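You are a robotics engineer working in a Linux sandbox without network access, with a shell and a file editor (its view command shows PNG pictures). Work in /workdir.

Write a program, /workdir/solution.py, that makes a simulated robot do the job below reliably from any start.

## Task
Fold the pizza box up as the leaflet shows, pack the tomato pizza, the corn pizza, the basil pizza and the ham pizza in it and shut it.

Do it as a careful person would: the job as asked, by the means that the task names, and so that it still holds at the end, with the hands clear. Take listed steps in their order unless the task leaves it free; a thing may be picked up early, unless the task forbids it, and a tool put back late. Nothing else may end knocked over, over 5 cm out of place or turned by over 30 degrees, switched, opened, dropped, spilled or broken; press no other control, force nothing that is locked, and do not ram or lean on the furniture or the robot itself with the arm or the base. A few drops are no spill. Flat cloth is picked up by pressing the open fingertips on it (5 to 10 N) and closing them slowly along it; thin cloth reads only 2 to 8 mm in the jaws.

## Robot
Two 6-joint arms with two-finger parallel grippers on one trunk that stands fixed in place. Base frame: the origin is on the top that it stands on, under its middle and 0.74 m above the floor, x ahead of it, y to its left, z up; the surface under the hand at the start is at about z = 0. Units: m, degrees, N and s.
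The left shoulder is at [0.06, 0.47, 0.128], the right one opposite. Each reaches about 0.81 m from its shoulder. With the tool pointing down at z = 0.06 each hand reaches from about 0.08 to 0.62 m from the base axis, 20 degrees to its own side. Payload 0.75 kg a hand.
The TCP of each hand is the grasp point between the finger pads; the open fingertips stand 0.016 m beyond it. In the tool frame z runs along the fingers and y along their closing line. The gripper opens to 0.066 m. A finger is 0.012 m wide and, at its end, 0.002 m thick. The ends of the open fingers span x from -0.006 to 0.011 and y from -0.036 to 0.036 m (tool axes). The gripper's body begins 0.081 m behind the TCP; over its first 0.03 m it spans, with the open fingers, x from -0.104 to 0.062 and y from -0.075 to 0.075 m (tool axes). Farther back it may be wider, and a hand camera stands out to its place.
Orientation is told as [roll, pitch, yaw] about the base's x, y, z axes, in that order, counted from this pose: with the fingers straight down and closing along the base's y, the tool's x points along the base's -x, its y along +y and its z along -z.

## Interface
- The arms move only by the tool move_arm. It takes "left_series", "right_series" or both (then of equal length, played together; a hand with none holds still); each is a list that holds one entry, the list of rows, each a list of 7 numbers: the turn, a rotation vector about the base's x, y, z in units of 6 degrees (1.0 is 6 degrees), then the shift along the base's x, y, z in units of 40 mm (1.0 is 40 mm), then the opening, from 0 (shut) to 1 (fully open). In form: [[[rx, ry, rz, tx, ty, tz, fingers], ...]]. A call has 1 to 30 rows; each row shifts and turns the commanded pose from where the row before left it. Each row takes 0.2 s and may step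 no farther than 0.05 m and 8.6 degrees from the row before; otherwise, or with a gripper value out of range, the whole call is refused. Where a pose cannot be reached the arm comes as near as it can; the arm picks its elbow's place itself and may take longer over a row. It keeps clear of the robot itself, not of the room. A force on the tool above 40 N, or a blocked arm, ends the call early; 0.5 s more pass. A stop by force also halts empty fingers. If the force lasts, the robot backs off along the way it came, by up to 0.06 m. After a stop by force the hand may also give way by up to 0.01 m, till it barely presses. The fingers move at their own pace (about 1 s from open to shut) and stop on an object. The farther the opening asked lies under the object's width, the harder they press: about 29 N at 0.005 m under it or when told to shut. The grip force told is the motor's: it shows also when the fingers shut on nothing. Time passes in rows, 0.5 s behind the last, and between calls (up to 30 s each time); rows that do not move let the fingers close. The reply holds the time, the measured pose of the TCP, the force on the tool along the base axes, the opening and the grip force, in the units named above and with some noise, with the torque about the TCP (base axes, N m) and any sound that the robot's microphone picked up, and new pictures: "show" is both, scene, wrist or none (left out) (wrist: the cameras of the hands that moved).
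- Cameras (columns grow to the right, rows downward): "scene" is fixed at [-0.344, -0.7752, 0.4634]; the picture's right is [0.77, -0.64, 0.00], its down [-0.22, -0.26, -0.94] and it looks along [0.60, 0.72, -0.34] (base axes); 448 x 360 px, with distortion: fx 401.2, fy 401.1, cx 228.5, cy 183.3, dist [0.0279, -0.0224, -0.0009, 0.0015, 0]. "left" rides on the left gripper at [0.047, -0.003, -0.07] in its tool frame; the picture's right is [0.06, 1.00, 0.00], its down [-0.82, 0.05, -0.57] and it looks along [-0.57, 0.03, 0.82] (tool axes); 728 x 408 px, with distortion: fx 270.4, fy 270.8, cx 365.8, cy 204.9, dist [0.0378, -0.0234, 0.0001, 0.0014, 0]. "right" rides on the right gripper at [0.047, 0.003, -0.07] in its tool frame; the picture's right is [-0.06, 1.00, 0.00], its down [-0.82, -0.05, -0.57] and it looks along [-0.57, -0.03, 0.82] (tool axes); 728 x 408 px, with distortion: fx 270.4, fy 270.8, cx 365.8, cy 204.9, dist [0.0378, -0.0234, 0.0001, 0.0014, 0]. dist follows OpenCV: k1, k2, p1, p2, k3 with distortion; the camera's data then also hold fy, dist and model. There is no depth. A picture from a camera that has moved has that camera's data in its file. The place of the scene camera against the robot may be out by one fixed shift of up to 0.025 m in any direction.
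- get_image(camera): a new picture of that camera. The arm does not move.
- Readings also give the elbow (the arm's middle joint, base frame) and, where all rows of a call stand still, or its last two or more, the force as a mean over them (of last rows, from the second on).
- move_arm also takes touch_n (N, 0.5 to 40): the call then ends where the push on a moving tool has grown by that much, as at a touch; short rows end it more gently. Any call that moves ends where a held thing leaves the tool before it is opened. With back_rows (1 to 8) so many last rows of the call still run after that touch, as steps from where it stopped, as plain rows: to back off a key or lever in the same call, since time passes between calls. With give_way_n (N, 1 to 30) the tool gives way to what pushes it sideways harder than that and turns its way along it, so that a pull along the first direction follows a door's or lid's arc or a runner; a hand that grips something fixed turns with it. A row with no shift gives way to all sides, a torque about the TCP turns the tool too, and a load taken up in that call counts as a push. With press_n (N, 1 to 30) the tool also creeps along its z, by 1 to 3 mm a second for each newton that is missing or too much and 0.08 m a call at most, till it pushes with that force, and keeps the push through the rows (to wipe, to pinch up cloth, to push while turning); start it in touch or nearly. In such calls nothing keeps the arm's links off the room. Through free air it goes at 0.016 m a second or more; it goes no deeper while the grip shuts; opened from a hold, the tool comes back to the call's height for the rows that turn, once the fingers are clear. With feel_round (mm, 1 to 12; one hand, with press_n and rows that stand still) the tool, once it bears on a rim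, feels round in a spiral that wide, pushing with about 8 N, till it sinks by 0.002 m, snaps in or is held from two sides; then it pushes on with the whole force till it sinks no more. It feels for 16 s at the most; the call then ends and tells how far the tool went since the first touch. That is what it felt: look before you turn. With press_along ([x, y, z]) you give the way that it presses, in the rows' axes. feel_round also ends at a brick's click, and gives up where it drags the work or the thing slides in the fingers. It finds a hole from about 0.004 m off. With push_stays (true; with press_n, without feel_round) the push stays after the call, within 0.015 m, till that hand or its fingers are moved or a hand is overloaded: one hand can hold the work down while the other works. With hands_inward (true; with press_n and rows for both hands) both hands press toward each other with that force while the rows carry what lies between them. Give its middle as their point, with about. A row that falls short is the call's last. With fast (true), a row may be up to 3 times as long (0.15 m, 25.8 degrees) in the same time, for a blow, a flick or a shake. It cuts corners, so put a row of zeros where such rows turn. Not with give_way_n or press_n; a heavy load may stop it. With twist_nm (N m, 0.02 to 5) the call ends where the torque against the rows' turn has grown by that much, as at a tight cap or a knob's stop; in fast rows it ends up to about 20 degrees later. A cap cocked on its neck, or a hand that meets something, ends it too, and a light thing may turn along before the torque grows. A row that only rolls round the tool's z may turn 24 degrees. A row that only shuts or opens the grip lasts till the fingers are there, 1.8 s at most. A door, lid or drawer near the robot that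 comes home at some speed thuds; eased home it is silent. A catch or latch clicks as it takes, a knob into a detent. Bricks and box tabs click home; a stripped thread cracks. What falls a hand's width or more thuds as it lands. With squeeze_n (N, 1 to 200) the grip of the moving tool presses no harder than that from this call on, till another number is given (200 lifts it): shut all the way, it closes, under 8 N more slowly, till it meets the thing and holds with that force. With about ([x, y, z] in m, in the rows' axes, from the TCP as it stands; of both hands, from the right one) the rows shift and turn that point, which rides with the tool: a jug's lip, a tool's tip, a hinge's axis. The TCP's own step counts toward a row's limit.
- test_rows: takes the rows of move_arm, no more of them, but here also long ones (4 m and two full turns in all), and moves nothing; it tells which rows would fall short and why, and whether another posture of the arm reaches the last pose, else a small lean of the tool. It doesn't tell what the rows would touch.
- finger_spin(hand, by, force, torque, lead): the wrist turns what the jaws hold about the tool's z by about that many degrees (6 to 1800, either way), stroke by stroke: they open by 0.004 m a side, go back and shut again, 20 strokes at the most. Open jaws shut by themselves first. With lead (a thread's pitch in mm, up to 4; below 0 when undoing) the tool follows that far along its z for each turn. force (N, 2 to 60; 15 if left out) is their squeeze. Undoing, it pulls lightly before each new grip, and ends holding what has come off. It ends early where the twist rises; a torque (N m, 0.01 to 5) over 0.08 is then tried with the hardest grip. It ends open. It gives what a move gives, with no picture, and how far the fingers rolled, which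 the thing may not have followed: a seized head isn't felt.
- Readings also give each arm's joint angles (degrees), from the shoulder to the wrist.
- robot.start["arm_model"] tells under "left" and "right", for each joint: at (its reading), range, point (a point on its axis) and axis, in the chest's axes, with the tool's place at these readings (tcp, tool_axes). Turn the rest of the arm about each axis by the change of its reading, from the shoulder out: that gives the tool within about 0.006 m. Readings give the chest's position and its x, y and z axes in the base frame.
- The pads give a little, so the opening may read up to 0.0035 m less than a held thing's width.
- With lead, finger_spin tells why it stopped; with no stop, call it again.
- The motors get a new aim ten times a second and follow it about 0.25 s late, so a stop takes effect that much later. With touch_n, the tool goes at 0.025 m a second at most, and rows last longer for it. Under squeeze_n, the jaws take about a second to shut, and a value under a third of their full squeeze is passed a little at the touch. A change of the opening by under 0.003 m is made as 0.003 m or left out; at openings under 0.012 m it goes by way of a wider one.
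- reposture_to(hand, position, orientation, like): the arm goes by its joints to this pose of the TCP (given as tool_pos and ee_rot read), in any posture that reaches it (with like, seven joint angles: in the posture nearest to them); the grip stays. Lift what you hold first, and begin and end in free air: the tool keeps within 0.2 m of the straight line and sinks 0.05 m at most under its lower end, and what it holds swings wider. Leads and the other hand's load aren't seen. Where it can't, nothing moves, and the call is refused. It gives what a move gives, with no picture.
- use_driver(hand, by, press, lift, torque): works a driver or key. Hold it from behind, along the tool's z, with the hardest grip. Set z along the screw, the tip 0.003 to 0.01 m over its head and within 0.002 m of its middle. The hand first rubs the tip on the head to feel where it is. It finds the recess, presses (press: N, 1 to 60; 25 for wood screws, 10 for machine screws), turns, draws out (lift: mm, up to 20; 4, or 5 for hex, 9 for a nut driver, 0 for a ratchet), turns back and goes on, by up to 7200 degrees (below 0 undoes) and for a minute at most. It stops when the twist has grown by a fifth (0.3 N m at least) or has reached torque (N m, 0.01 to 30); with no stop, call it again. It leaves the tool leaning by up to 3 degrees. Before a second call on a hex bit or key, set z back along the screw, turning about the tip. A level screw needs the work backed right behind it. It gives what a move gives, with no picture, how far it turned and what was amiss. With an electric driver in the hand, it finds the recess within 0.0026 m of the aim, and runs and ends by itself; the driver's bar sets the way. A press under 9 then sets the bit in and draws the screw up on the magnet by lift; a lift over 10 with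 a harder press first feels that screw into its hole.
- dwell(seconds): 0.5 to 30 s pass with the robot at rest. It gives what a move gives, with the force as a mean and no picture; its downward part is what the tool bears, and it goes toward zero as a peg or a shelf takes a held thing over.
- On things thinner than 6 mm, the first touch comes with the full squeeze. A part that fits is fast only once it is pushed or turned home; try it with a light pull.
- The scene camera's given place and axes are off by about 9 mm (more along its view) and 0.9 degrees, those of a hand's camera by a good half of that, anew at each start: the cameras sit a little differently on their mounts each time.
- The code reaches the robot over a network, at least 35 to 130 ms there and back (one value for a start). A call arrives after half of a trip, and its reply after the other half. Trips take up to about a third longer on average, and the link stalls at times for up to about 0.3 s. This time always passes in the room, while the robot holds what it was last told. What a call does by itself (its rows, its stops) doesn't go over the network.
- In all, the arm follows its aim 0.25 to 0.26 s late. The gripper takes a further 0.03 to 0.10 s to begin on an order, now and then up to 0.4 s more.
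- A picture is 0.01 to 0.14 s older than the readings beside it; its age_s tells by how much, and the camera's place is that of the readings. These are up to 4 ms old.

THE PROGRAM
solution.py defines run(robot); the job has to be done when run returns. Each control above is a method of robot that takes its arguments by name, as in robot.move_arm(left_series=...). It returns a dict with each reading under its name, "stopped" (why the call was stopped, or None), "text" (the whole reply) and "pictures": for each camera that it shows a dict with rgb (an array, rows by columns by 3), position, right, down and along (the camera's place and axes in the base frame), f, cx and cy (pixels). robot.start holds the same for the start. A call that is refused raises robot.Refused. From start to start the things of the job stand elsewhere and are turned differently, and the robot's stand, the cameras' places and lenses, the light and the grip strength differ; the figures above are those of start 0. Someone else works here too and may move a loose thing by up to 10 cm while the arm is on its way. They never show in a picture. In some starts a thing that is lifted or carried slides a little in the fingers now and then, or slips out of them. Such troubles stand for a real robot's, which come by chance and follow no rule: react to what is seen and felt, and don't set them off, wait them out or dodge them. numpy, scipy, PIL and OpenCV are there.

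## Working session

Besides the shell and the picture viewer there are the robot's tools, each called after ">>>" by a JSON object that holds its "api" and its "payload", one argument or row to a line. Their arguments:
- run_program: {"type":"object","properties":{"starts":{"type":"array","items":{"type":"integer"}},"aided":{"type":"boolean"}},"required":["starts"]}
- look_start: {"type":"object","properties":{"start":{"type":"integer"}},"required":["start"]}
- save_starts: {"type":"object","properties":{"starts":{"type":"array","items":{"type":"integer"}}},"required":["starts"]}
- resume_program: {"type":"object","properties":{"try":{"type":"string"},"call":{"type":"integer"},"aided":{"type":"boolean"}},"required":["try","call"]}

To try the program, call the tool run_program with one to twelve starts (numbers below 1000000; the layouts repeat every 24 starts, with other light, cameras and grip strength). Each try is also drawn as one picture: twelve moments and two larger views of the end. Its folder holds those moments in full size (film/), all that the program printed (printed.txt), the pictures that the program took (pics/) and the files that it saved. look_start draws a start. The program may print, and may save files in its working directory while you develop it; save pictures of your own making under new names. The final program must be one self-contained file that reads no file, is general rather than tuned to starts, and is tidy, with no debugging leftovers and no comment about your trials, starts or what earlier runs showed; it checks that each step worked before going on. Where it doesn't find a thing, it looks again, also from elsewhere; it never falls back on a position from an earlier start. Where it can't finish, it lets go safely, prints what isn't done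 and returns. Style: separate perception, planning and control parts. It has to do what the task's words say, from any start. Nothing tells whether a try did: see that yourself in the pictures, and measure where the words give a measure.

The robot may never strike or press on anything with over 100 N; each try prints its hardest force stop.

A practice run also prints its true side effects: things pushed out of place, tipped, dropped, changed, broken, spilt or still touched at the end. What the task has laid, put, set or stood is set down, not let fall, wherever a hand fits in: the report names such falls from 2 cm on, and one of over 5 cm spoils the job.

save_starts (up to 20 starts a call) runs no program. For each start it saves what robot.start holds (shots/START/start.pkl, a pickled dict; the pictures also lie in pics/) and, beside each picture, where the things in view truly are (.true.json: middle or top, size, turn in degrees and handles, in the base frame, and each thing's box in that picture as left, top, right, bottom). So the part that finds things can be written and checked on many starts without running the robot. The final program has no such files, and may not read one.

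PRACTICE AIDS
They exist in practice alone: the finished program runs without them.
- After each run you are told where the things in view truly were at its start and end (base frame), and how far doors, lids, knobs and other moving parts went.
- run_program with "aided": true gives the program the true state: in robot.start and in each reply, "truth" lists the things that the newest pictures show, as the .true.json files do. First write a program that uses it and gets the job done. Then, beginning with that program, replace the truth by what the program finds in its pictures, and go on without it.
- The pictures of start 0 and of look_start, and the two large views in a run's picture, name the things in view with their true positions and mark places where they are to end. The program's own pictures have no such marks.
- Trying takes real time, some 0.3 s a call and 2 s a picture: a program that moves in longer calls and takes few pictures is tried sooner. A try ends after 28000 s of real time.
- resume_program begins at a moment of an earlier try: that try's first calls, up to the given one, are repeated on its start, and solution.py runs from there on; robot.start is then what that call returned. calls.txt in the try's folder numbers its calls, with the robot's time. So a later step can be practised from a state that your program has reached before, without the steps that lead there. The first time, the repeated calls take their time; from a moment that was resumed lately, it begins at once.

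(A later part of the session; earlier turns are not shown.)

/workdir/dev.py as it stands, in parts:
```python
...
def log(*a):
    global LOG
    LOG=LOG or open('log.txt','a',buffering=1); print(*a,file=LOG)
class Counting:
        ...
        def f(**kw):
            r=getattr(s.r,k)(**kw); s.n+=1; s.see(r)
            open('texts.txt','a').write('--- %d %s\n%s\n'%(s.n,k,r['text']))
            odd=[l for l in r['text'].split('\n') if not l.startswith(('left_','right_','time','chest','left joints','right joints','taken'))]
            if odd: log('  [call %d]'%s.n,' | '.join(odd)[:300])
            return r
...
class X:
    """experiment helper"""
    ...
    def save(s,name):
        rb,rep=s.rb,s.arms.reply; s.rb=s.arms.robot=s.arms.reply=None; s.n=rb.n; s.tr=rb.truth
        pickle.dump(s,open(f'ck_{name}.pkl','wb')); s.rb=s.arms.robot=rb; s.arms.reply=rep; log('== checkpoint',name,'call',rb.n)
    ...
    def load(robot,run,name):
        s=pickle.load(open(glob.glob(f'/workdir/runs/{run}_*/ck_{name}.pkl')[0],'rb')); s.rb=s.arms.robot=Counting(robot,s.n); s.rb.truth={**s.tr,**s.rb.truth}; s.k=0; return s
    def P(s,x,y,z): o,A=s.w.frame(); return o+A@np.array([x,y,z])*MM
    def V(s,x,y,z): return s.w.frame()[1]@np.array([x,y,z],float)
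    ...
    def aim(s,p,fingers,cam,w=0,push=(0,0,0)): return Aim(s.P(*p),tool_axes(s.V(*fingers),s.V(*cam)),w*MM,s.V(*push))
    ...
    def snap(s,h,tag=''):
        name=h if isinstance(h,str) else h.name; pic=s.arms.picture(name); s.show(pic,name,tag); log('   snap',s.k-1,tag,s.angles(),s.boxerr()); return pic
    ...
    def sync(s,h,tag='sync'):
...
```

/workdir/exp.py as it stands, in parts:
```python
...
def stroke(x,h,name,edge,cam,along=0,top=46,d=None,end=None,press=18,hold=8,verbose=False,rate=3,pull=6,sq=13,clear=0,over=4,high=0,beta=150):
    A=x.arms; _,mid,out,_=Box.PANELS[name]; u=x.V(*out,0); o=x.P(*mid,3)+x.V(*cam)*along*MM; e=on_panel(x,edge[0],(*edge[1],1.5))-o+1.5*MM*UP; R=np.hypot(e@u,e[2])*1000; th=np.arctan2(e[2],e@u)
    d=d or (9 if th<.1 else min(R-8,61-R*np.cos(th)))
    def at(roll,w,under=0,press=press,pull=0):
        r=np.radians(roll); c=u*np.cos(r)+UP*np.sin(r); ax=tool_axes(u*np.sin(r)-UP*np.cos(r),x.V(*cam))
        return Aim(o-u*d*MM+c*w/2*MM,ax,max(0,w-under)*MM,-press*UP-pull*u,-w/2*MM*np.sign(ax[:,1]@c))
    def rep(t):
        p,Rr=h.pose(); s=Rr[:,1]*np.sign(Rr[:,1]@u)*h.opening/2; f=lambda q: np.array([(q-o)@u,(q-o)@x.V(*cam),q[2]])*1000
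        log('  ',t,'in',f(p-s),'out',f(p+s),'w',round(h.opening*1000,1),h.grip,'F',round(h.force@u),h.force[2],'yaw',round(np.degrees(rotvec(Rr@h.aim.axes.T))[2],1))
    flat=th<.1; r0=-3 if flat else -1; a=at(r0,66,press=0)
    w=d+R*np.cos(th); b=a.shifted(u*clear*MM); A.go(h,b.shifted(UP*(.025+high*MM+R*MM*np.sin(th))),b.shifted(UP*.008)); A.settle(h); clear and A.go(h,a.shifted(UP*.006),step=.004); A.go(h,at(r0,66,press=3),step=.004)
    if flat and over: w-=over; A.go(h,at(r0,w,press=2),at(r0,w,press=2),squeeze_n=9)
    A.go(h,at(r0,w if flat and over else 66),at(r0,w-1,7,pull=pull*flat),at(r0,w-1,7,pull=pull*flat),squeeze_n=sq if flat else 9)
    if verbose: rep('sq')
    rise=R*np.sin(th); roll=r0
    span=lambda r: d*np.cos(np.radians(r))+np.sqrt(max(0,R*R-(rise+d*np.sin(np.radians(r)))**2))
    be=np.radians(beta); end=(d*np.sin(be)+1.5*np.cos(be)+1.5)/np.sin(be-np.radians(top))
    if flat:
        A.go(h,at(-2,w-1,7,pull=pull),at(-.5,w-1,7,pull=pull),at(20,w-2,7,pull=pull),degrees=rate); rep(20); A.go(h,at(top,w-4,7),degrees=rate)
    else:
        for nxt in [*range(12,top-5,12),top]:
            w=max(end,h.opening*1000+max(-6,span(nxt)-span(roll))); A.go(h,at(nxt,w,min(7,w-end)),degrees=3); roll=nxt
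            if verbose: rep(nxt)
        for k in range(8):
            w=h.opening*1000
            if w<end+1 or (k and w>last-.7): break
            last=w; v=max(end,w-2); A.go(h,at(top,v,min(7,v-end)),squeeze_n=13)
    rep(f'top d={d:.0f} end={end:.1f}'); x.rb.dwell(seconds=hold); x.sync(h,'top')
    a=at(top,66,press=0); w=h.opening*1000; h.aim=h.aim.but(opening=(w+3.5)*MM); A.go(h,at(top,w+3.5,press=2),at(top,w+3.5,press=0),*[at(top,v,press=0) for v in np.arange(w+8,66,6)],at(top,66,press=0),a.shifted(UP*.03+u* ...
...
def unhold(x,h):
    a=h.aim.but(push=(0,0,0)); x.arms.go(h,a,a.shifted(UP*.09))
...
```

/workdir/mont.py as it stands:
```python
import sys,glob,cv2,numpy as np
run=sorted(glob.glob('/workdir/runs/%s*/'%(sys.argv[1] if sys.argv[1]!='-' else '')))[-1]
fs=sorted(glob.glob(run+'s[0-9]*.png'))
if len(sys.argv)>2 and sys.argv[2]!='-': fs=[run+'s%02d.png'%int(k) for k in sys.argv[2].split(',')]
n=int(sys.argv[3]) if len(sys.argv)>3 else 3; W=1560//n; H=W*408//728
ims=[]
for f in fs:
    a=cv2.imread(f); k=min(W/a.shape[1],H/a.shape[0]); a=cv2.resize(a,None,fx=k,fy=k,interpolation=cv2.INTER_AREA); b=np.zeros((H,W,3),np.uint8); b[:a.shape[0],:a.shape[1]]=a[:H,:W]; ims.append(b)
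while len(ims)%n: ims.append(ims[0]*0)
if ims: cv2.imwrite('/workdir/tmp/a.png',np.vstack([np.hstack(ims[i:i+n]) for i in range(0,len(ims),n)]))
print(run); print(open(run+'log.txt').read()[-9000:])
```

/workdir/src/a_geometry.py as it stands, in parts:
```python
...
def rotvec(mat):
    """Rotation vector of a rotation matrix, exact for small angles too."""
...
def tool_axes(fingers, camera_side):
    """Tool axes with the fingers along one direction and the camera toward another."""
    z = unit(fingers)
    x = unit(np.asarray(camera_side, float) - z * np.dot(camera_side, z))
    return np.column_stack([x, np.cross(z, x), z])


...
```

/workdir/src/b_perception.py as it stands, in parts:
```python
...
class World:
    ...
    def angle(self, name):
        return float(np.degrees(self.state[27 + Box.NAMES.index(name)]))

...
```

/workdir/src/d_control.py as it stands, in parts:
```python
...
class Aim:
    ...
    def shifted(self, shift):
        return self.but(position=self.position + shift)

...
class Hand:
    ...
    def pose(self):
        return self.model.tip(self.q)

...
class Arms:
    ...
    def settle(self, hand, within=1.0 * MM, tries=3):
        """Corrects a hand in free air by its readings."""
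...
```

>>> {"api": "resume_program", "payload": {
  "try": "055_start0",
  "call": 407,
  "aided": true
}}

```text
start 0: the program crashed; ended at 797 s after 16 calls; force stops 1, the hardest at 47 N; side effects: pizza box is still touched; pizza box lid is still touched; picture: runs/059_start0/film.png
truly, at the start (base frame, m): pizza box middle [0.188, 0.071, 0.002], turned 29.0 degrees; tomato pizza middle [0.112, -0.203, 0.021], turned -85.0 degrees; pizza box inside top [0.187, 0.072, 0.003], turned 29.0 degrees; corn pizza middle [0.115, -0.297, 0.021], turned -2.0 degrees; basil pizza middle [0.219, -0.292, 0.021], turned 94.0 degrees; ham pizza middle [0.215, -0.198, 0.021], turned 179.0 degrees; pizza box right lid wing middle [0.164, 0.322, 0.002], turned to 0.0 degrees (shut 90.0, open 0.0); wooden serving board middle [0.165, -0.247, 0.006], turned -88.0 degrees; pizza box right back ear middle [0.229, 0.227, 0.002], turned to 0.0 degrees (shut 90.0, open 0.0); leaflet middle [0.462, 0.102, 0.133], turned -88.0 degrees
truly, at the end (base frame, m): pizza box middle [0.196, 0.019, 0.002], turned 0.0 degrees; tomato pizza middle [0.112, -0.203, 0.021], turned -85.0 degrees; pizza box inside top [0.196, 0.021, 0.003], turned 0.0 degrees; corn pizza middle [0.115, -0.297, 0.021], turned -2.0 degrees; basil pizza middle [0.219, -0.292, 0.021], turned 94.0 degrees; ham pizza middle [0.215, -0.198, 0.021], turned 179.0 degrees; pizza box right lid wing middle [0.299, 0.25, 0.002], turned to 0.3 degrees (shut 90.0, open 0.0); pizza box inner wall middle [0.195, -0.066, 0.028], turned to 95.8 degrees (shut 90.0, open 0.0); pizza box front wall middle [0.195, -0.073, 0.027], turned to 89.5 degrees (shut 90.0, open 0.0); pizza box wall top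 middle [0.195, -0.069, 0.052], turned to 83.3 degrees (shut 90.0, open 0.0); pizza box lid middle [0.197, 0.247, 0.002], turned to 0.0 degrees (shut 90.0, open 0.0); pizza box left front ear middle [0.138, -0.069, 0.027], turned to 89.6 degrees (shut 90.0, open 0.0); pizza box left side middle [0.109, 0.02, 0.027], turned to 88.9 degrees (shut 90.0, open 0.0); pizza box right side middle [0.282, 0.018, 0.027], turned to 90.1 degrees (shut 90.0, open 0.0); pizza box back wall middle [0.197, 0.136, 0.002], turned to -0.0 degrees (shut 90.0, open 0.0); pizza box lid flap middle [0.198, 0.354, 0.002], turned to 0.2 degrees (shut 90.0, open 0.0)
truly, parts that move: pizza box right lid wing turns from 90 (shut) to 0 (open) degrees: 0 at the start, 0 to 0.3 on the way, 0.3 at the end; pizza box right back ear turns from 90 (shut) to 0 (open) degrees: 0 at the start, 0 to 87.7 on the way, 87.7 at the end; pizza box inner wall turns from 90 (shut) to 0 (open) degrees: 95.8 at the start, 95.8 to 95.8 on the way, 95.8 at the end; pizza box front wall turns from 90 (shut) to 0 (open) degrees: 89.5 at the start, 89.5 to 89.5 on the way, 89.5 at the end; pizza box wall top turns from 90 (shut) to 0 (open) degrees: 83.4 at the start, 83.3 to 83.4 on the way, 83.3 at the end; pizza box left front ear turns from 90 (shut) to 0 (open) degrees: 89.6 at the start, 89.6 to 89.6 on the way, 89.6 at the end; pizza box left lid wing turns from 90 (shut) to 0 (open) degrees: 91.1 at the start, 91.1 to 91.1 on the way, 91.1 at the end; pizza box left side turns from 90 (shut) to 0 (open) degrees: 88.9 at the start, 88.9 to 88.9 on the way, 88.9 at the end
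Traceback (most recent call last):
  File "solution.py", line 15, in run
    A.go(h,at(3,0,2),at(3,ff),step=.004,**opt); rep(name)
    ~~~~^^^^^^^^^^^^^^^^^^^^^^^^^^^^^^^^^^^^^^
  File "/workdir/src/d_control.py", line 158, in go
    self.move({hand: list(aims)}, **options)
    ~~~~~~~~~^^^^^^^^^^^^^^^^^^^^^^^^^^^^^^^
  File "/workdir/src/d_control.py", line 154, in move
    raise Unfinished(stopped)
dev.Unfinished: stopped in row 5 (left hand): the force on the tool passed its limit at 47 N (the readings are from after the stop); the commanded pose is now the measured one
```

```bash
cd /workdir; python3 mont.py - - 4 | cut -c1-330
```

```text
/workdir/runs/059_start0/
hover in [ 52.5 229.3  15.9] F [-0.2 -0.7 -1.2] rot [-0.2 -0.1  0.3] 780.2
plain in [ 51.3 231.    2.5] F [-1.2  0.7 18.9] rot [0.  0.1 0.7] 782.4
 dwell in [ 51.3 231.    2.5] F [-1.4  0.3 18.5] rot [-0.1  0.1  0.7] 783.9
 14 in [ 50.8 231.1   2.9] F [ 3.6 -0.6 10.1] rot [-0.4  0.4  1.4] 785.3
 25 in [ 50.5 231.3   3. ] F [ 3.4  0.7 10.5] rot [-0.7  0.5  2.1] 786.6
 36 in [ 50.  231.7   3.1] F [-2.1  4.6 26.8] rot [-0.9  0.6  2.3] 788.0
 46 in [ 50.3 231.8   2.9] F [-1.5  3.  27.6] rot [-1.   0.9  2.3] 789.4
 still in [ 50.4 231.9   2.9] F [-1.4  3.2 28.5] rot [-0.9  0.8  2.2] 790.1
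 up in [ 50.5 230.3  14.2] F [-0.6 -0.4 -0.4] rot [-0.  -0.   0.8] 793.6
[ 0.9 -4.4 -4.6  4.9  3.1 -1.4]
  [call 423] stops so far: 1, the hardest at 47 N | stopped in row 5 (left hand): the force on the tool passed its limit at 47 N (the readings are from after the stop); the commanded pose is now the measured one
```

```bash
cd /workdir; cat >> exp.py <<'E'
def stroke2(x,h,name,R,cam,along=0,goal=155,P=17,S=9,pull=3,rate=3,d0=12,SB=6,hold=8,clear=0,high=0):
    A=x.arms; _,mid,out,_=Box.PANELS[name]; u=x.V(*out,0); v=np.cross(UP,u); v*=np.sign(v@x.V(1,1,0)); o=x.P(*mid,3)+v*along*MM
    th=np.radians(x.w.angle(name)); flat=R*np.sin(th)<4; reach=R*np.cos(th); d=d0 if flat else min(R-8,61-reach); w=d+reach; top=46 if th<.55 else 42
    def at(roll,w,under=0,press=P,pull=0):
        r=np.radians(roll); c=u*np.cos(r)+UP*np.sin(r); ax=tool_axes(u*np.sin(r)-UP*np.cos(r),x.V(*cam))
        return Aim(o-u*d*MM+c*w/2*MM,ax,max(0,w-under)*MM,-press*UP-pull*u,-w/2*MM*np.sign(ax[:,1]@c))
    def rep(t):
        p,Rr=h.pose(); s=Rr[:,1]*np.sign(Rr[:,1]@u)*h.opening/2; f=lambda q: np.array([(q-o)@u,(q-o)@v,q[2]])*1000
        log('  ',t,'in',f(p-s),'out',f(p+s),'w',round(h.opening*1000,1),h.grip,'F',round(h.force@u),h.force[2],'yaw',round(np.degrees(rotvec(Rr@h.aim.axes.T))[2],1))
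    r0=-3.3 if flat else -1; a=at(r0,66,press=0); b=a.shifted(u*clear*MM)
    A.go(h,b.shifted(UP*(.025+high*MM+R*MM*np.sin(th))),b.shifted(UP*.008)); A.settle(h); clear and A.go(h,a.shifted(UP*.006),step=.004); A.go(h,at(r0,66,press=3),step=.004)
    if flat:
        w-=2; A.go(h,at(r0,w,press=3),at(r0,w,press=3),squeeze_n=S)
        A.go(h,at(r0,w),at(r0,w-1,5,pull=pull),at(r0,w-1,5,pull=pull)); rep('sq')
        A.go(h,at(-2,w-1,5,pull=pull),at(-.5,w-1,5,pull=pull),at(20,w-2,5,pull=pull),at(top,w-4,5),degrees=rate)
    else:
        A.go(h,at(r0,66),at(r0,w-1,5),at(r0,w-1,5),squeeze_n=SB); rep('sq')
        rise=R*np.sin(th); roll=r0; span=lambda r: d*np.cos(np.radians(r))+np.sqrt(max(0,R*R-(rise+d*np.sin(np.radians(r)))**2))
        be=np.radians(goal); end=(d*np.sin(be)+1.5*np.cos(be)+1.5)/np.sin(be-np.radians(top))
        for nxt in [*range(12,top-5,12),top]:
            w=max(end,h.opening*1000+max(-6,span(nxt)-span(roll))); A.go(h,at(nxt,w,min(5,w-end)),degrees=3); roll=nxt
        rep('rolled')
        for k in range(10):
            w=h.opening*1000
            if w<end+1 or (k and w>last-.7): break
            last=w; t=max(end,w-2); A.go(h,at(top,t,min(5,t-end)),squeeze_n=9 if w>25 else 12)
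    rep(f'top d={d:.0f}'+('' if flat else f' end={end:.1f}')); x.rb.dwell(seconds=hold); x.sync(h,'top')
    a=at(top,66,press=0); w=min(62,h.opening*1000); h.aim=h.aim.but(opening=(w+3.5)*MM); A.go(h,at(top,w+3.5,press=2),at(top,w+3.5,press=0),*[at(top,t,press=0) for t in np.arange(w+8,66,6)],a,a.shifted(UP*.03+u*.004),a.shifted(UP*(.07+high*MM)))
E
cat > solution.py <<'E'
import sys; sys.path.insert(0,'/workdir')
from exp import *
def run(robot):
    x=X.load(robot,'054','backears'); A=x.arms; F,L=x.F,x.L; h=L
    ONLY[:]=['back wall','wing','lid']; unhold(x,F); A.go(F,F.home)
    for n,cam,along,goal in (('lid flap',(1,0,0),30,75),('far wing',(0,1,0),0,88),('near wing',(0,1,0),0,88)):
        for k in range(3):
            a=x.w.angle(n)
            if a>goal: break
            stroke2(x,L,n,42,cam,along,160 if goal>80 else 145); x.sync(L,n)
        x.save(n[:3])
E
```

```text
(no output)
```

>>> {"api": "resume_program", "payload": {
  "try": "054_start0",
  "call": 375,
  "aided": true
}}

```text
start 0: the program crashed; ended at 858 s after 72 calls; force stops 1, the hardest at 41 N; side effects: pizza box is still touched; pizza box lid is still touched; picture: runs/060_start0/film.png
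truly, at the start (base frame, m): pizza box middle [0.188, 0.071, 0.002], turned 29.0 degrees; tomato pizza middle [0.112, -0.203, 0.021], turned -85.0 degrees; pizza box inside top [0.187, 0.072, 0.003], turned 29.0 degrees; corn pizza middle [0.115, -0.297, 0.021], turned -2.0 degrees; basil pizza middle [0.219, -0.292, 0.021], turned 94.0 degrees; ham pizza middle [0.215, -0.198, 0.021], turned 179.0 degrees; pizza box right lid wing middle [0.164, 0.322, 0.002], turned to 0.0 degrees (shut 90.0, open 0.0); wooden serving board middle [0.165, -0.247, 0.006], turned -88.0 degrees; pizza box right back ear middle [0.229, 0.227, 0.002], turned to 0.0 degrees (shut 90.0, open 0.0); leaflet middle [0.462, 0.102, 0.133], turned -88.0 degrees
truly, at the end (base frame, m): pizza box middle [0.122, 0.052, 0.042], turned 3.0 degrees; tomato pizza middle [0.112, -0.203, 0.021], turned -85.0 degrees; corn pizza middle [0.115, -0.297, 0.021], turned -2.0 degrees; basil pizza middle [0.219, -0.292, 0.021], turned 94.0 degrees; ham pizza middle [0.215, -0.198, 0.021], turned 179.0 degrees; pizza box lid middle [0.11, 0.273, 0.002], turned to 12.0 degrees (shut 90.0, open 0.0); pizza box left lid wing middle [0.009, 0.271, 0.002], turned to 0.6 degrees (shut 90.0, open 0.0); pizza box lid flap middle [0.106, 0.36, 0.022], turned to 88.0 degrees (shut 90.0, open 0.0); pizza box back wall middle [0.116, 0.163, 0.007], turned to 7.4 degrees (shut 90.0, open 0.0); pizza box right lid wing middle [0.211, 0.282, 0.005], turned to 10.5 degrees (shut 90.0, open 0.0); pizza box right back ear middle [0.176, 0.147, 0.036], turned to 87.3 degrees (shut 90.0, open 0.0); wooden serving board middle [0.165, -0.247, 0.006], turned -88.0 degrees; pizza box left side middle [0.035, 0.055, 0.066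], turned to 88.9 degrees (shut 90.0, open 0.0); pizza box right side middle [0.208, 0.065, 0.066], turned to 90.1 degrees (shut 90.0, open 0.0); pizza box front wall middle [0.126, -0.027, 0.097], turned to 89.5 degrees (shut 90.0, open 0.0); pizza box wall top middle [0.126, -0.015, 0.119], turned to 83.2 degrees (shut 90.0, open 0.0)
truly, parts that move: pizza box right lid wing turns from 90 (shut) to 0 (open) degrees: 0 at the start, 0 to 24.3 on the way, 10.5 at the end; pizza box right back ear turns from 90 (shut) to 0 (open) degrees: 0 at the start, 0 to 87.8 on the way, 87.3 at the end; pizza box inner wall turns from 90 (shut) to 0 (open) degrees: 95.6 at the start, 95.6 to 95.7 on the way, 95.7 at the end; pizza box front wall turns from 90 (shut) to 0 (open) degrees: 89.5 at the start, 89.5 to 89.5 on the way, 89.5 at the end; pizza box wall top turns from 90 (shut) to 0 (open) degrees: 83.6 at the start, 83.2 to 83.6 on the way, 83.2 at the end; pizza box left side turns from 90 (shut) to 0 (open) degrees: 88.8 at the start, 88.8 to 88.9 on the way, 88.9 at the end; pizza box left back ear turns from 90 (shut) to 0 (open) degrees: 88.7 at the start, 88.1 to 88.7 on the way, 88.1 at the end; pizza box right side turns from 90 (shut) to 0 (open) degrees: 90.2 at the start, 90.1 to 90.2 on the way, 90.1 at the end
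Traceback (most recent call last):
  File "solution.py", line 10, in run
    stroke2(x,L,n,42,cam,along,160 if goal>80 else 145); x.sync(L,n)
    ~~~~~~~^^^^^^^^^^^^^^^^^^^^^^^^^^^^^^^^^^^^^^^^^^^^
  File "/workdir/exp.py", line 153, in stroke2
    A.go(h,at(r0,w),at(r0,w-1,5,pull=pull),at(r0,w-1,5,pull=pull)); rep('sq')
    ~~~~^^^^^^^^^^^^^^^^^^^^^^^^^^^^^^^^^^^^^^^^^^^^^^^^^^^^^^^^^^
  File "/workdir/src/d_control.py", line 158, in go
    self.move({hand: list(aims)}, **options)
    ~~~~~~~~~^^^^^^^^^^^^^^^^^^^^^^^^^^^^^^^
  File "/workdir/src/d_control.py", line 154, in move
    raise Unfinished(stopped)
dev.Unfinished: stopped in row 7 (left hand): the force on the tool passed its limit at 41 N (the readings are from after the stop); the commanded pose is now the measured one
```

```bash
cd /workdir; python3 mont.py - - 4 | cut -c1-150
```

```text
/workdir/runs/060_start0/
   sq in [-11.7  -1.8   2.6] out [40.4 -1.7 -0.2] w 52.1 7.9 F 8 31.7 yaw -0.1
   top d=12 in [-12.9  -1.7   2.8] out [20.2 -1.8 35.3] w 46.4 7.1 F 7 35.0 yaw 0.5
   sync 0 top {'lid flap': 58} box [ 3.  -3.   0.5] 0.0 tilt 0
   sync 1 lid flap {'lid flap': 31} box [-2.   7.   0.5] 0.0 tilt 0
   sq in [-23.6  -2.5   2.3] out [33.8 -1.3  2.1] w 57.4 0.6 F 4 26.2 yaw -1.2
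   rolled in [-23.4  -2.5   2.9] out [-14.8  -2.5  11.6] w 12.2 0.0 F 9 31.6 yaw 0.8
   top d=25 end=14.9 in [-23.4  -2.5   2.9] out [-14.8  -2.5  11.6] w 12.2 0.0 F 9 31.6 yaw 0.8
   sync 2 top {'lid flap': 148} box [1.  0.  0.5] -1.0 tilt 0
   sync 3 lid flap {'lid flap': 88} box [-6.1  2.9  0.5] -1.0 tilt 0
== checkpoint lid call 403
   sq in [-11.4  -0.8   2.7] out [39.9 -0.6  0.2] w 51.3 7.7 F 4 16.1 yaw 0.2
   top d=12 in [-16.3   0.3   2.6] out [14.1  1.9 32.3] w 42.6 0.1 F -10 33.0 yaw 1.7
   sync 4 top {'lid flap': 88} box [-0.9 -3.   0.5] 2.0 tilt 0
   sync 5 far wing {'lid': -5, 'lid flap': 88, 'back wall': -3} box [ 4.   0.  56.5] -1.0 tilt 7
   sq in [-11.9   0.3   2.6] out [39.   0.2  0.1] w 50.9 7.2 F 4 16.7 yaw -0.1
   top d=12 in [-16.3   0.9   2.7] out [15.   2.2 33.2] w 43.7 0.1 F -6 32.3 yaw 1.4
   sync 6 top {'far wing': 7, 'lid flap': 88} box [-8.   1.9  0.5] 0.0 tilt 0
   sync 7 far wing {'far wing': 7, 'lid': -5, 'lid flap': 88, 'back wall': -3} box [ 0.9  4.  50.5] -2.0 tilt 9
   sq in [-19.2   0.3   2.5] out [38.8 -0.2  2.4] w 58.1 7.6 F 0 11.6 yaw -0.5
   rolled in [-20.3   1.5   2.9] out [-0.2  2.5 22.5] w 28.1 0.0 F -1 27.6 yaw 1.4
   top d=19 end=7.3 in [-19.8   1.6   2.9] out [-14.1   1.8   8.5] w 8.0 0.1 F 5 27.2 yaw 1.0
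   sync 8 top {'far wing': 9, 'lid flap': 88} box [-5.2  2.7  0.5] 0.0 tilt 0
   sync 9 far wing {'far wing': 9, 'lid': -5, 'lid flap': 88, 'back wall': -3} box [-3.1  1.8 55.5] -2.0 tilt 8
== checkpoint far call 440
  [call 447] stops so far: 1, the hardest at 41 N | stopped in row 7 (left hand): the force on the tool passed its limit at 41 N (the readings are fro
```

```bash
cd /workdir; python3 mont.py - 3,4,5,6,7,9 3 >/dev/null; python3 -c "
import cv2,numpy as np
a=cv2.imread('tmp/a.png'); b=cv2.imread('runs/060_start0/film.png')[500:]; b=cv2.resize(b,(a.shape[1],int(b.shape[0]*a.shape[1]/b.shape[1]))); cv2.imwrite('tmp/a.png',np.vstack([a,b]))"
```

```text
(no output)
```

View /workdir/tmp/a.png

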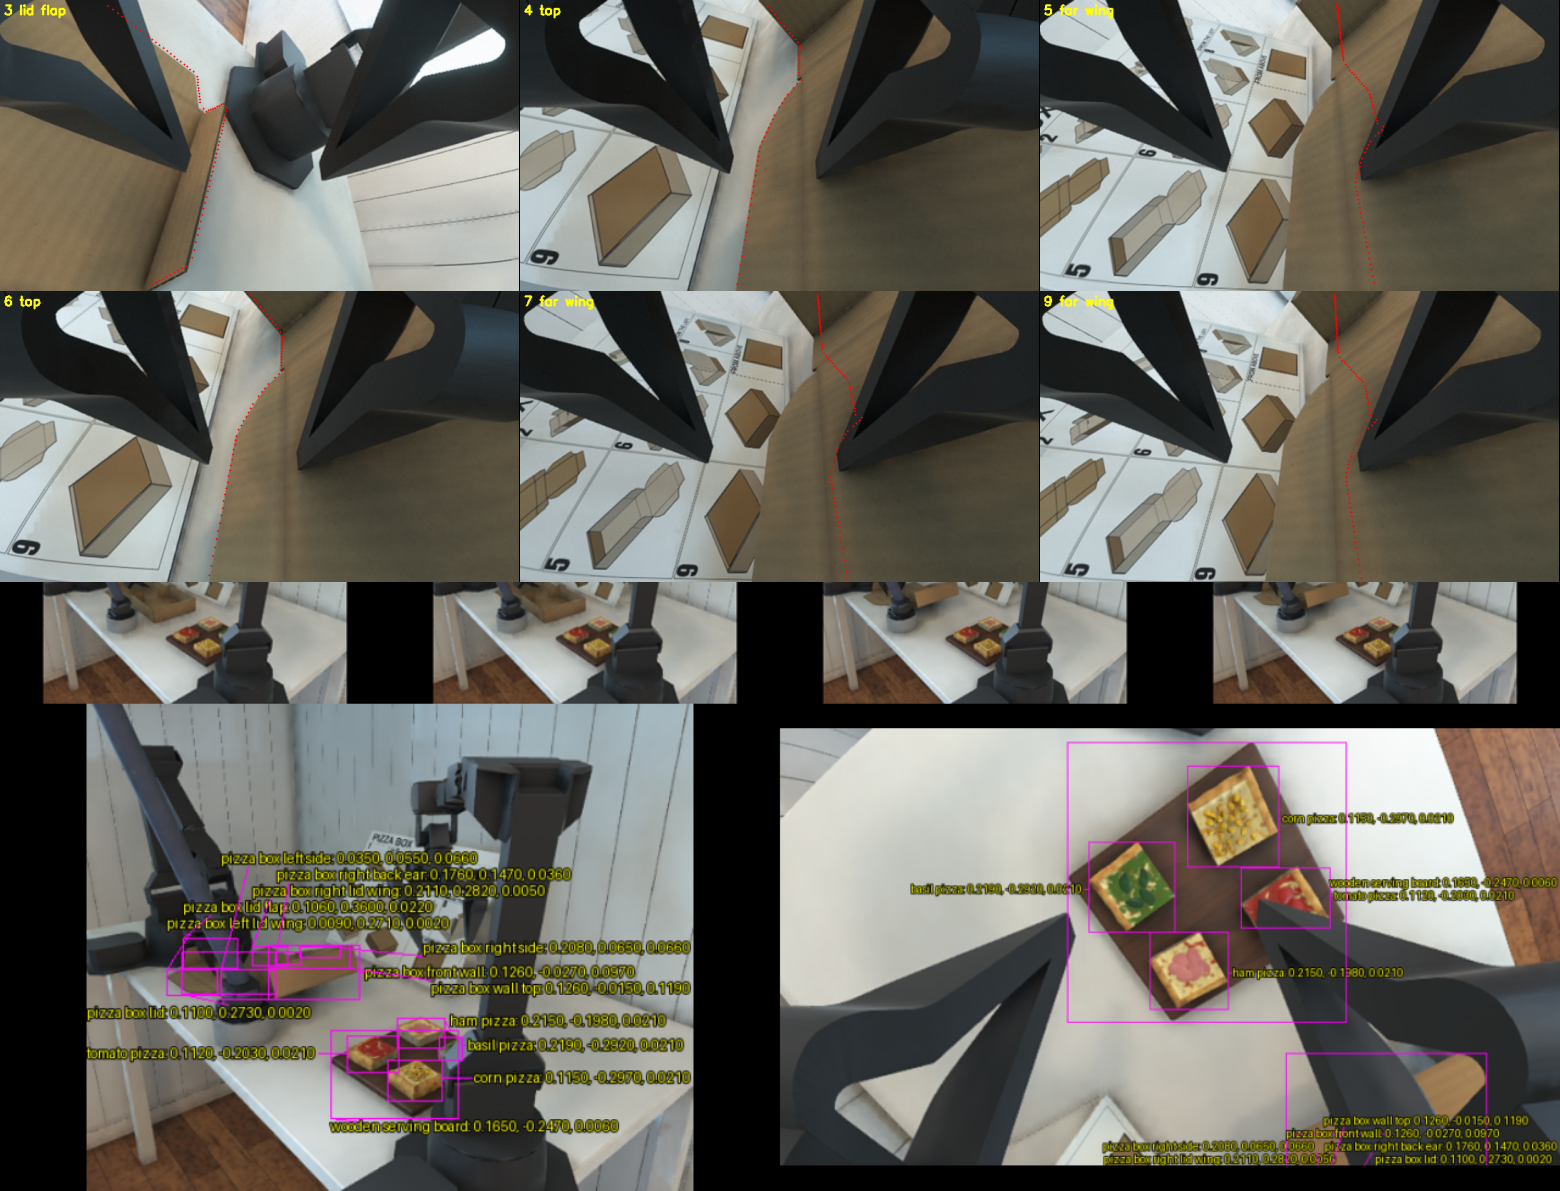

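```bash
cd /workdir; cat > solution.py <<'E'
import sys; sys.path.insert(0,'/workdir')
from exp import *
def run(robot):
    x=X.load(robot,'060','lid'); A=x.arms; F,L=x.F,x.L; h=L
    A.go(F,x.aim((0,-130,120),(0,1,-.9),(0,0,-1),66))
    u=x.V(1,0,0); o=x.P(70,230,3)
    def at(roll,up=0,w=44):
        r=np.radians(roll); c=u*np.cos(r)+UP*np.sin(r); ax=tool_axes(u*np.sin(r)-UP*np.cos(r),x.V(0,1,0))
        return Aim(o+c*w/2*MM+UP*up*MM,ax,w*MM)
    A.go(h,at(0,80),at(0,5)); x.snap(F); x.snap('scene'); A.go(h,at(30,5)); x.snap(F); A.go(h,at(46,3)); x.snap(F); x.snap('scene'); A.go(h,at(46,60)); x.snap(F); x.rep(h); log(np.degrees(h.q))
E
```

```text
(no output)
```

>>> {"api": "resume_program", "payload": {
  "try": "060_start0",
  "call": 403,
  "aided": true
}}

```text
start 0: the program ran to its end; ended at 782 s after 11 calls; force stops 0; side effects: none; picture: runs/061_start0/film.png
truly, at the start (base frame, m): pizza box middle [0.188, 0.071, 0.002], turned 29.0 degrees; tomato pizza middle [0.112, -0.203, 0.021], turned -85.0 degrees; pizza box inside top [0.187, 0.072, 0.003], turned 29.0 degrees; corn pizza middle [0.115, -0.297, 0.021], turned -2.0 degrees; basil pizza middle [0.219, -0.292, 0.021], turned 94.0 degrees; ham pizza middle [0.215, -0.198, 0.021], turned 179.0 degrees; pizza box right lid wing middle [0.164, 0.322, 0.002], turned to 0.0 degrees (shut 90.0, open 0.0); wooden serving board middle [0.165, -0.247, 0.006], turned -88.0 degrees; pizza box right back ear middle [0.229, 0.227, 0.002], turned to 0.0 degrees (shut 90.0, open 0.0); leaflet middle [0.462, 0.102, 0.133], turned -88.0 degrees
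truly, at the end (base frame, m): pizza box middle [0.192, 0.025, 0.002], turned -2.0 degrees; tomato pizza middle [0.112, -0.203, 0.021], turned -85.0 degrees; pizza box inside top [0.193, 0.027, 0.003], turned -2.0 degrees; corn pizza middle [0.115, -0.297, 0.021], turned -2.0 degrees; basil pizza middle [0.219, -0.292, 0.021], turned 94.0 degrees; ham pizza middle [0.215, -0.198, 0.021], turned 179.0 degrees; pizza box right lid wing middle [0.303, 0.253, 0.002], turned to 0.4 degrees (shut 90.0, open 0.0); pizza box wall top middle [0.189, -0.063, 0.052], turned to 83.4 degrees (shut 90.0, open 0.0); pizza box lid middle [0.202, 0.254, 0.002], turned to 0.1 degrees (shut 90.0, open 0.0); pizza box front wall middle [0.189, -0.066, 0.027], turned to 89.5 degrees (shut 90.0, open 0.0); pizza box inner wall middle [0.189, -0.059, 0.028], turned to 95.7 degrees (shut 90.0, open 0.0); pizza box lid flap middle [0.205, 0.341, 0.022], turned to 88.0 degrees (shut 90.0, open 0.0); pizza box right back ear middle [0.254, 0.112, 0.027], turned to 87.6 degrees (shut 90.0, open 0.0); pizza box back wall middle [0.197, 0.142, 0.002], turned to -0.2 degrees (shut 90.0, open 0.0); wooden serving board middle [0.165, -0.247, 0.006], turned -88.0 degrees; pizza box left lid wing middle [0.1, 0.261, 0.002], turned to 0.2 degrees (shut 90.0, open 0.0)
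truly, parts that move: pizza box right lid wing turns from 90 (shut) to 0 (open) degrees: 0 at the start, 0 to 0.4 on the way, 0.4 at the end; pizza box right back ear turns from 90 (shut) to 0 (open) degrees: 0 at the start, 0 to 87.8 on the way, 87.6 at the end; pizza box inner wall turns from 90 (shut) to 0 (open) degrees: 95.6 at the start, 95.6 to 95.7 on the way, 95.7 at the end; pizza box front wall turns from 90 (shut) to 0 (open) degrees: 89.5 at the start, 89.5 to 89.5 on the way, 89.5 at the end; pizza box wall top turns from 90 (shut) to 0 (open) degrees: 83.6 at the start, 83.4 to 83.6 on the way, 83.4 at the end; pizza box left side turns from 90 (shut) to 0 (open) degrees: 88.8 at the start, 88.8 to 88.9 on the way, 88.9 at the end; pizza box left back ear turns from 90 (shut) to 0 (open) degrees: 88.7 at the start, 88.4 to 88.7 on the way, 88.4 at the end; pizza box right side turns from 90 (shut) to 0 (open) degrees: 90.2 at the start, 90.2 to 90.2 on the way, 90.2 at the end
```

```bash
cd /workdir; python3 mont.py - 0,2,3,5 2 | cut -c1-50,300-400
```

```text
/workdir/runs/061_start0/
   snap 0  {'wall top': 83, 'front wall': 90, 'inn
   snap 1  {'wall top': 83, 'front wall': 90, 'inn
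   snap 2  {'wall top': 83, 'front wall': 90, 'inn
   snap 3  {'wall top': 83, 'front wall': 90, 'lid
   snap 4  {'wall top': 83, 'front wall': 90, 'lid
   snap 5  {'wall top': 83, 'front wall': 90, 'inn
 L tip [ 86.  225.   78.1] err [ 0.7 -5.  -0.8] [ 
[ 72.7  -8.4 142.1 -64.5  50.4  24.6]
```

View /workdir/tmp/a.png

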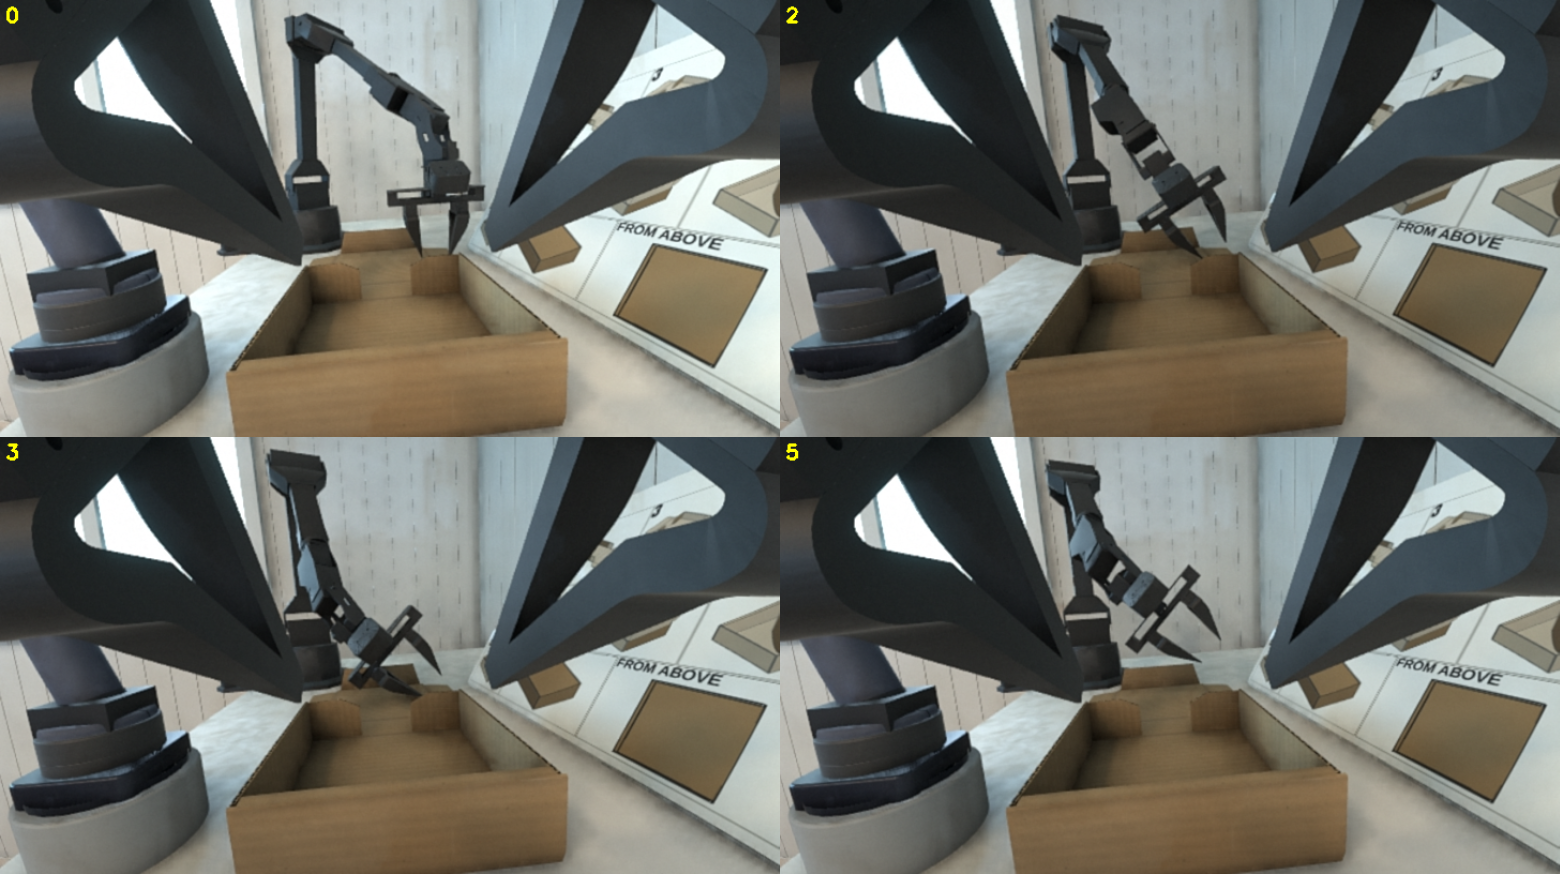

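```bash
cd /workdir; ls; wc -l src/*.py dev.py exp.py solution.py; cat solution.py
```

```text
__pycache__
dev.py
exp.py
lib0.py
main.py
mont.py
pics
runs
shots
solution.py
src
start0
tmp
vis0.py
  130 src/a_geometry.py
  105 src/a_model.py
  253 src/b_perception.py
  179 src/d_control.py
  100 dev.py
  167 exp.py
   10 solution.py
  944 total
import sys; sys.path.insert(0,'/workdir')
from exp import *
def run(robot):
    x=X.load(robot,'060','lid'); A=x.arms; F,L=x.F,x.L; h=L
    A.go(F,x.aim((0,-130,120),(0,1,-.9),(0,0,-1),66))
    u=x.V(1,0,0); o=x.P(70,230,3)
    def at(roll,up=0,w=44):
        r=np.radians(roll); c=u*np.cos(r)+UP*np.sin(r); ax=tool_axes(u*np.sin(r)-UP*np.cos(r),x.V(0,1,0))
        return Aim(o+c*w/2*MM+UP*up*MM,ax,w*MM)
    A.go(h,at(0,80),at(0,5)); x.snap(F); x.snap('scene'); A.go(h,at(30,5)); x.snap(F); A.go(h,at(46,3)); x.snap(F); x.snap('scene'); A.go(h,at(46,60)); x.snap(F); x.rep(h); log(np.degrees(h.q))
```

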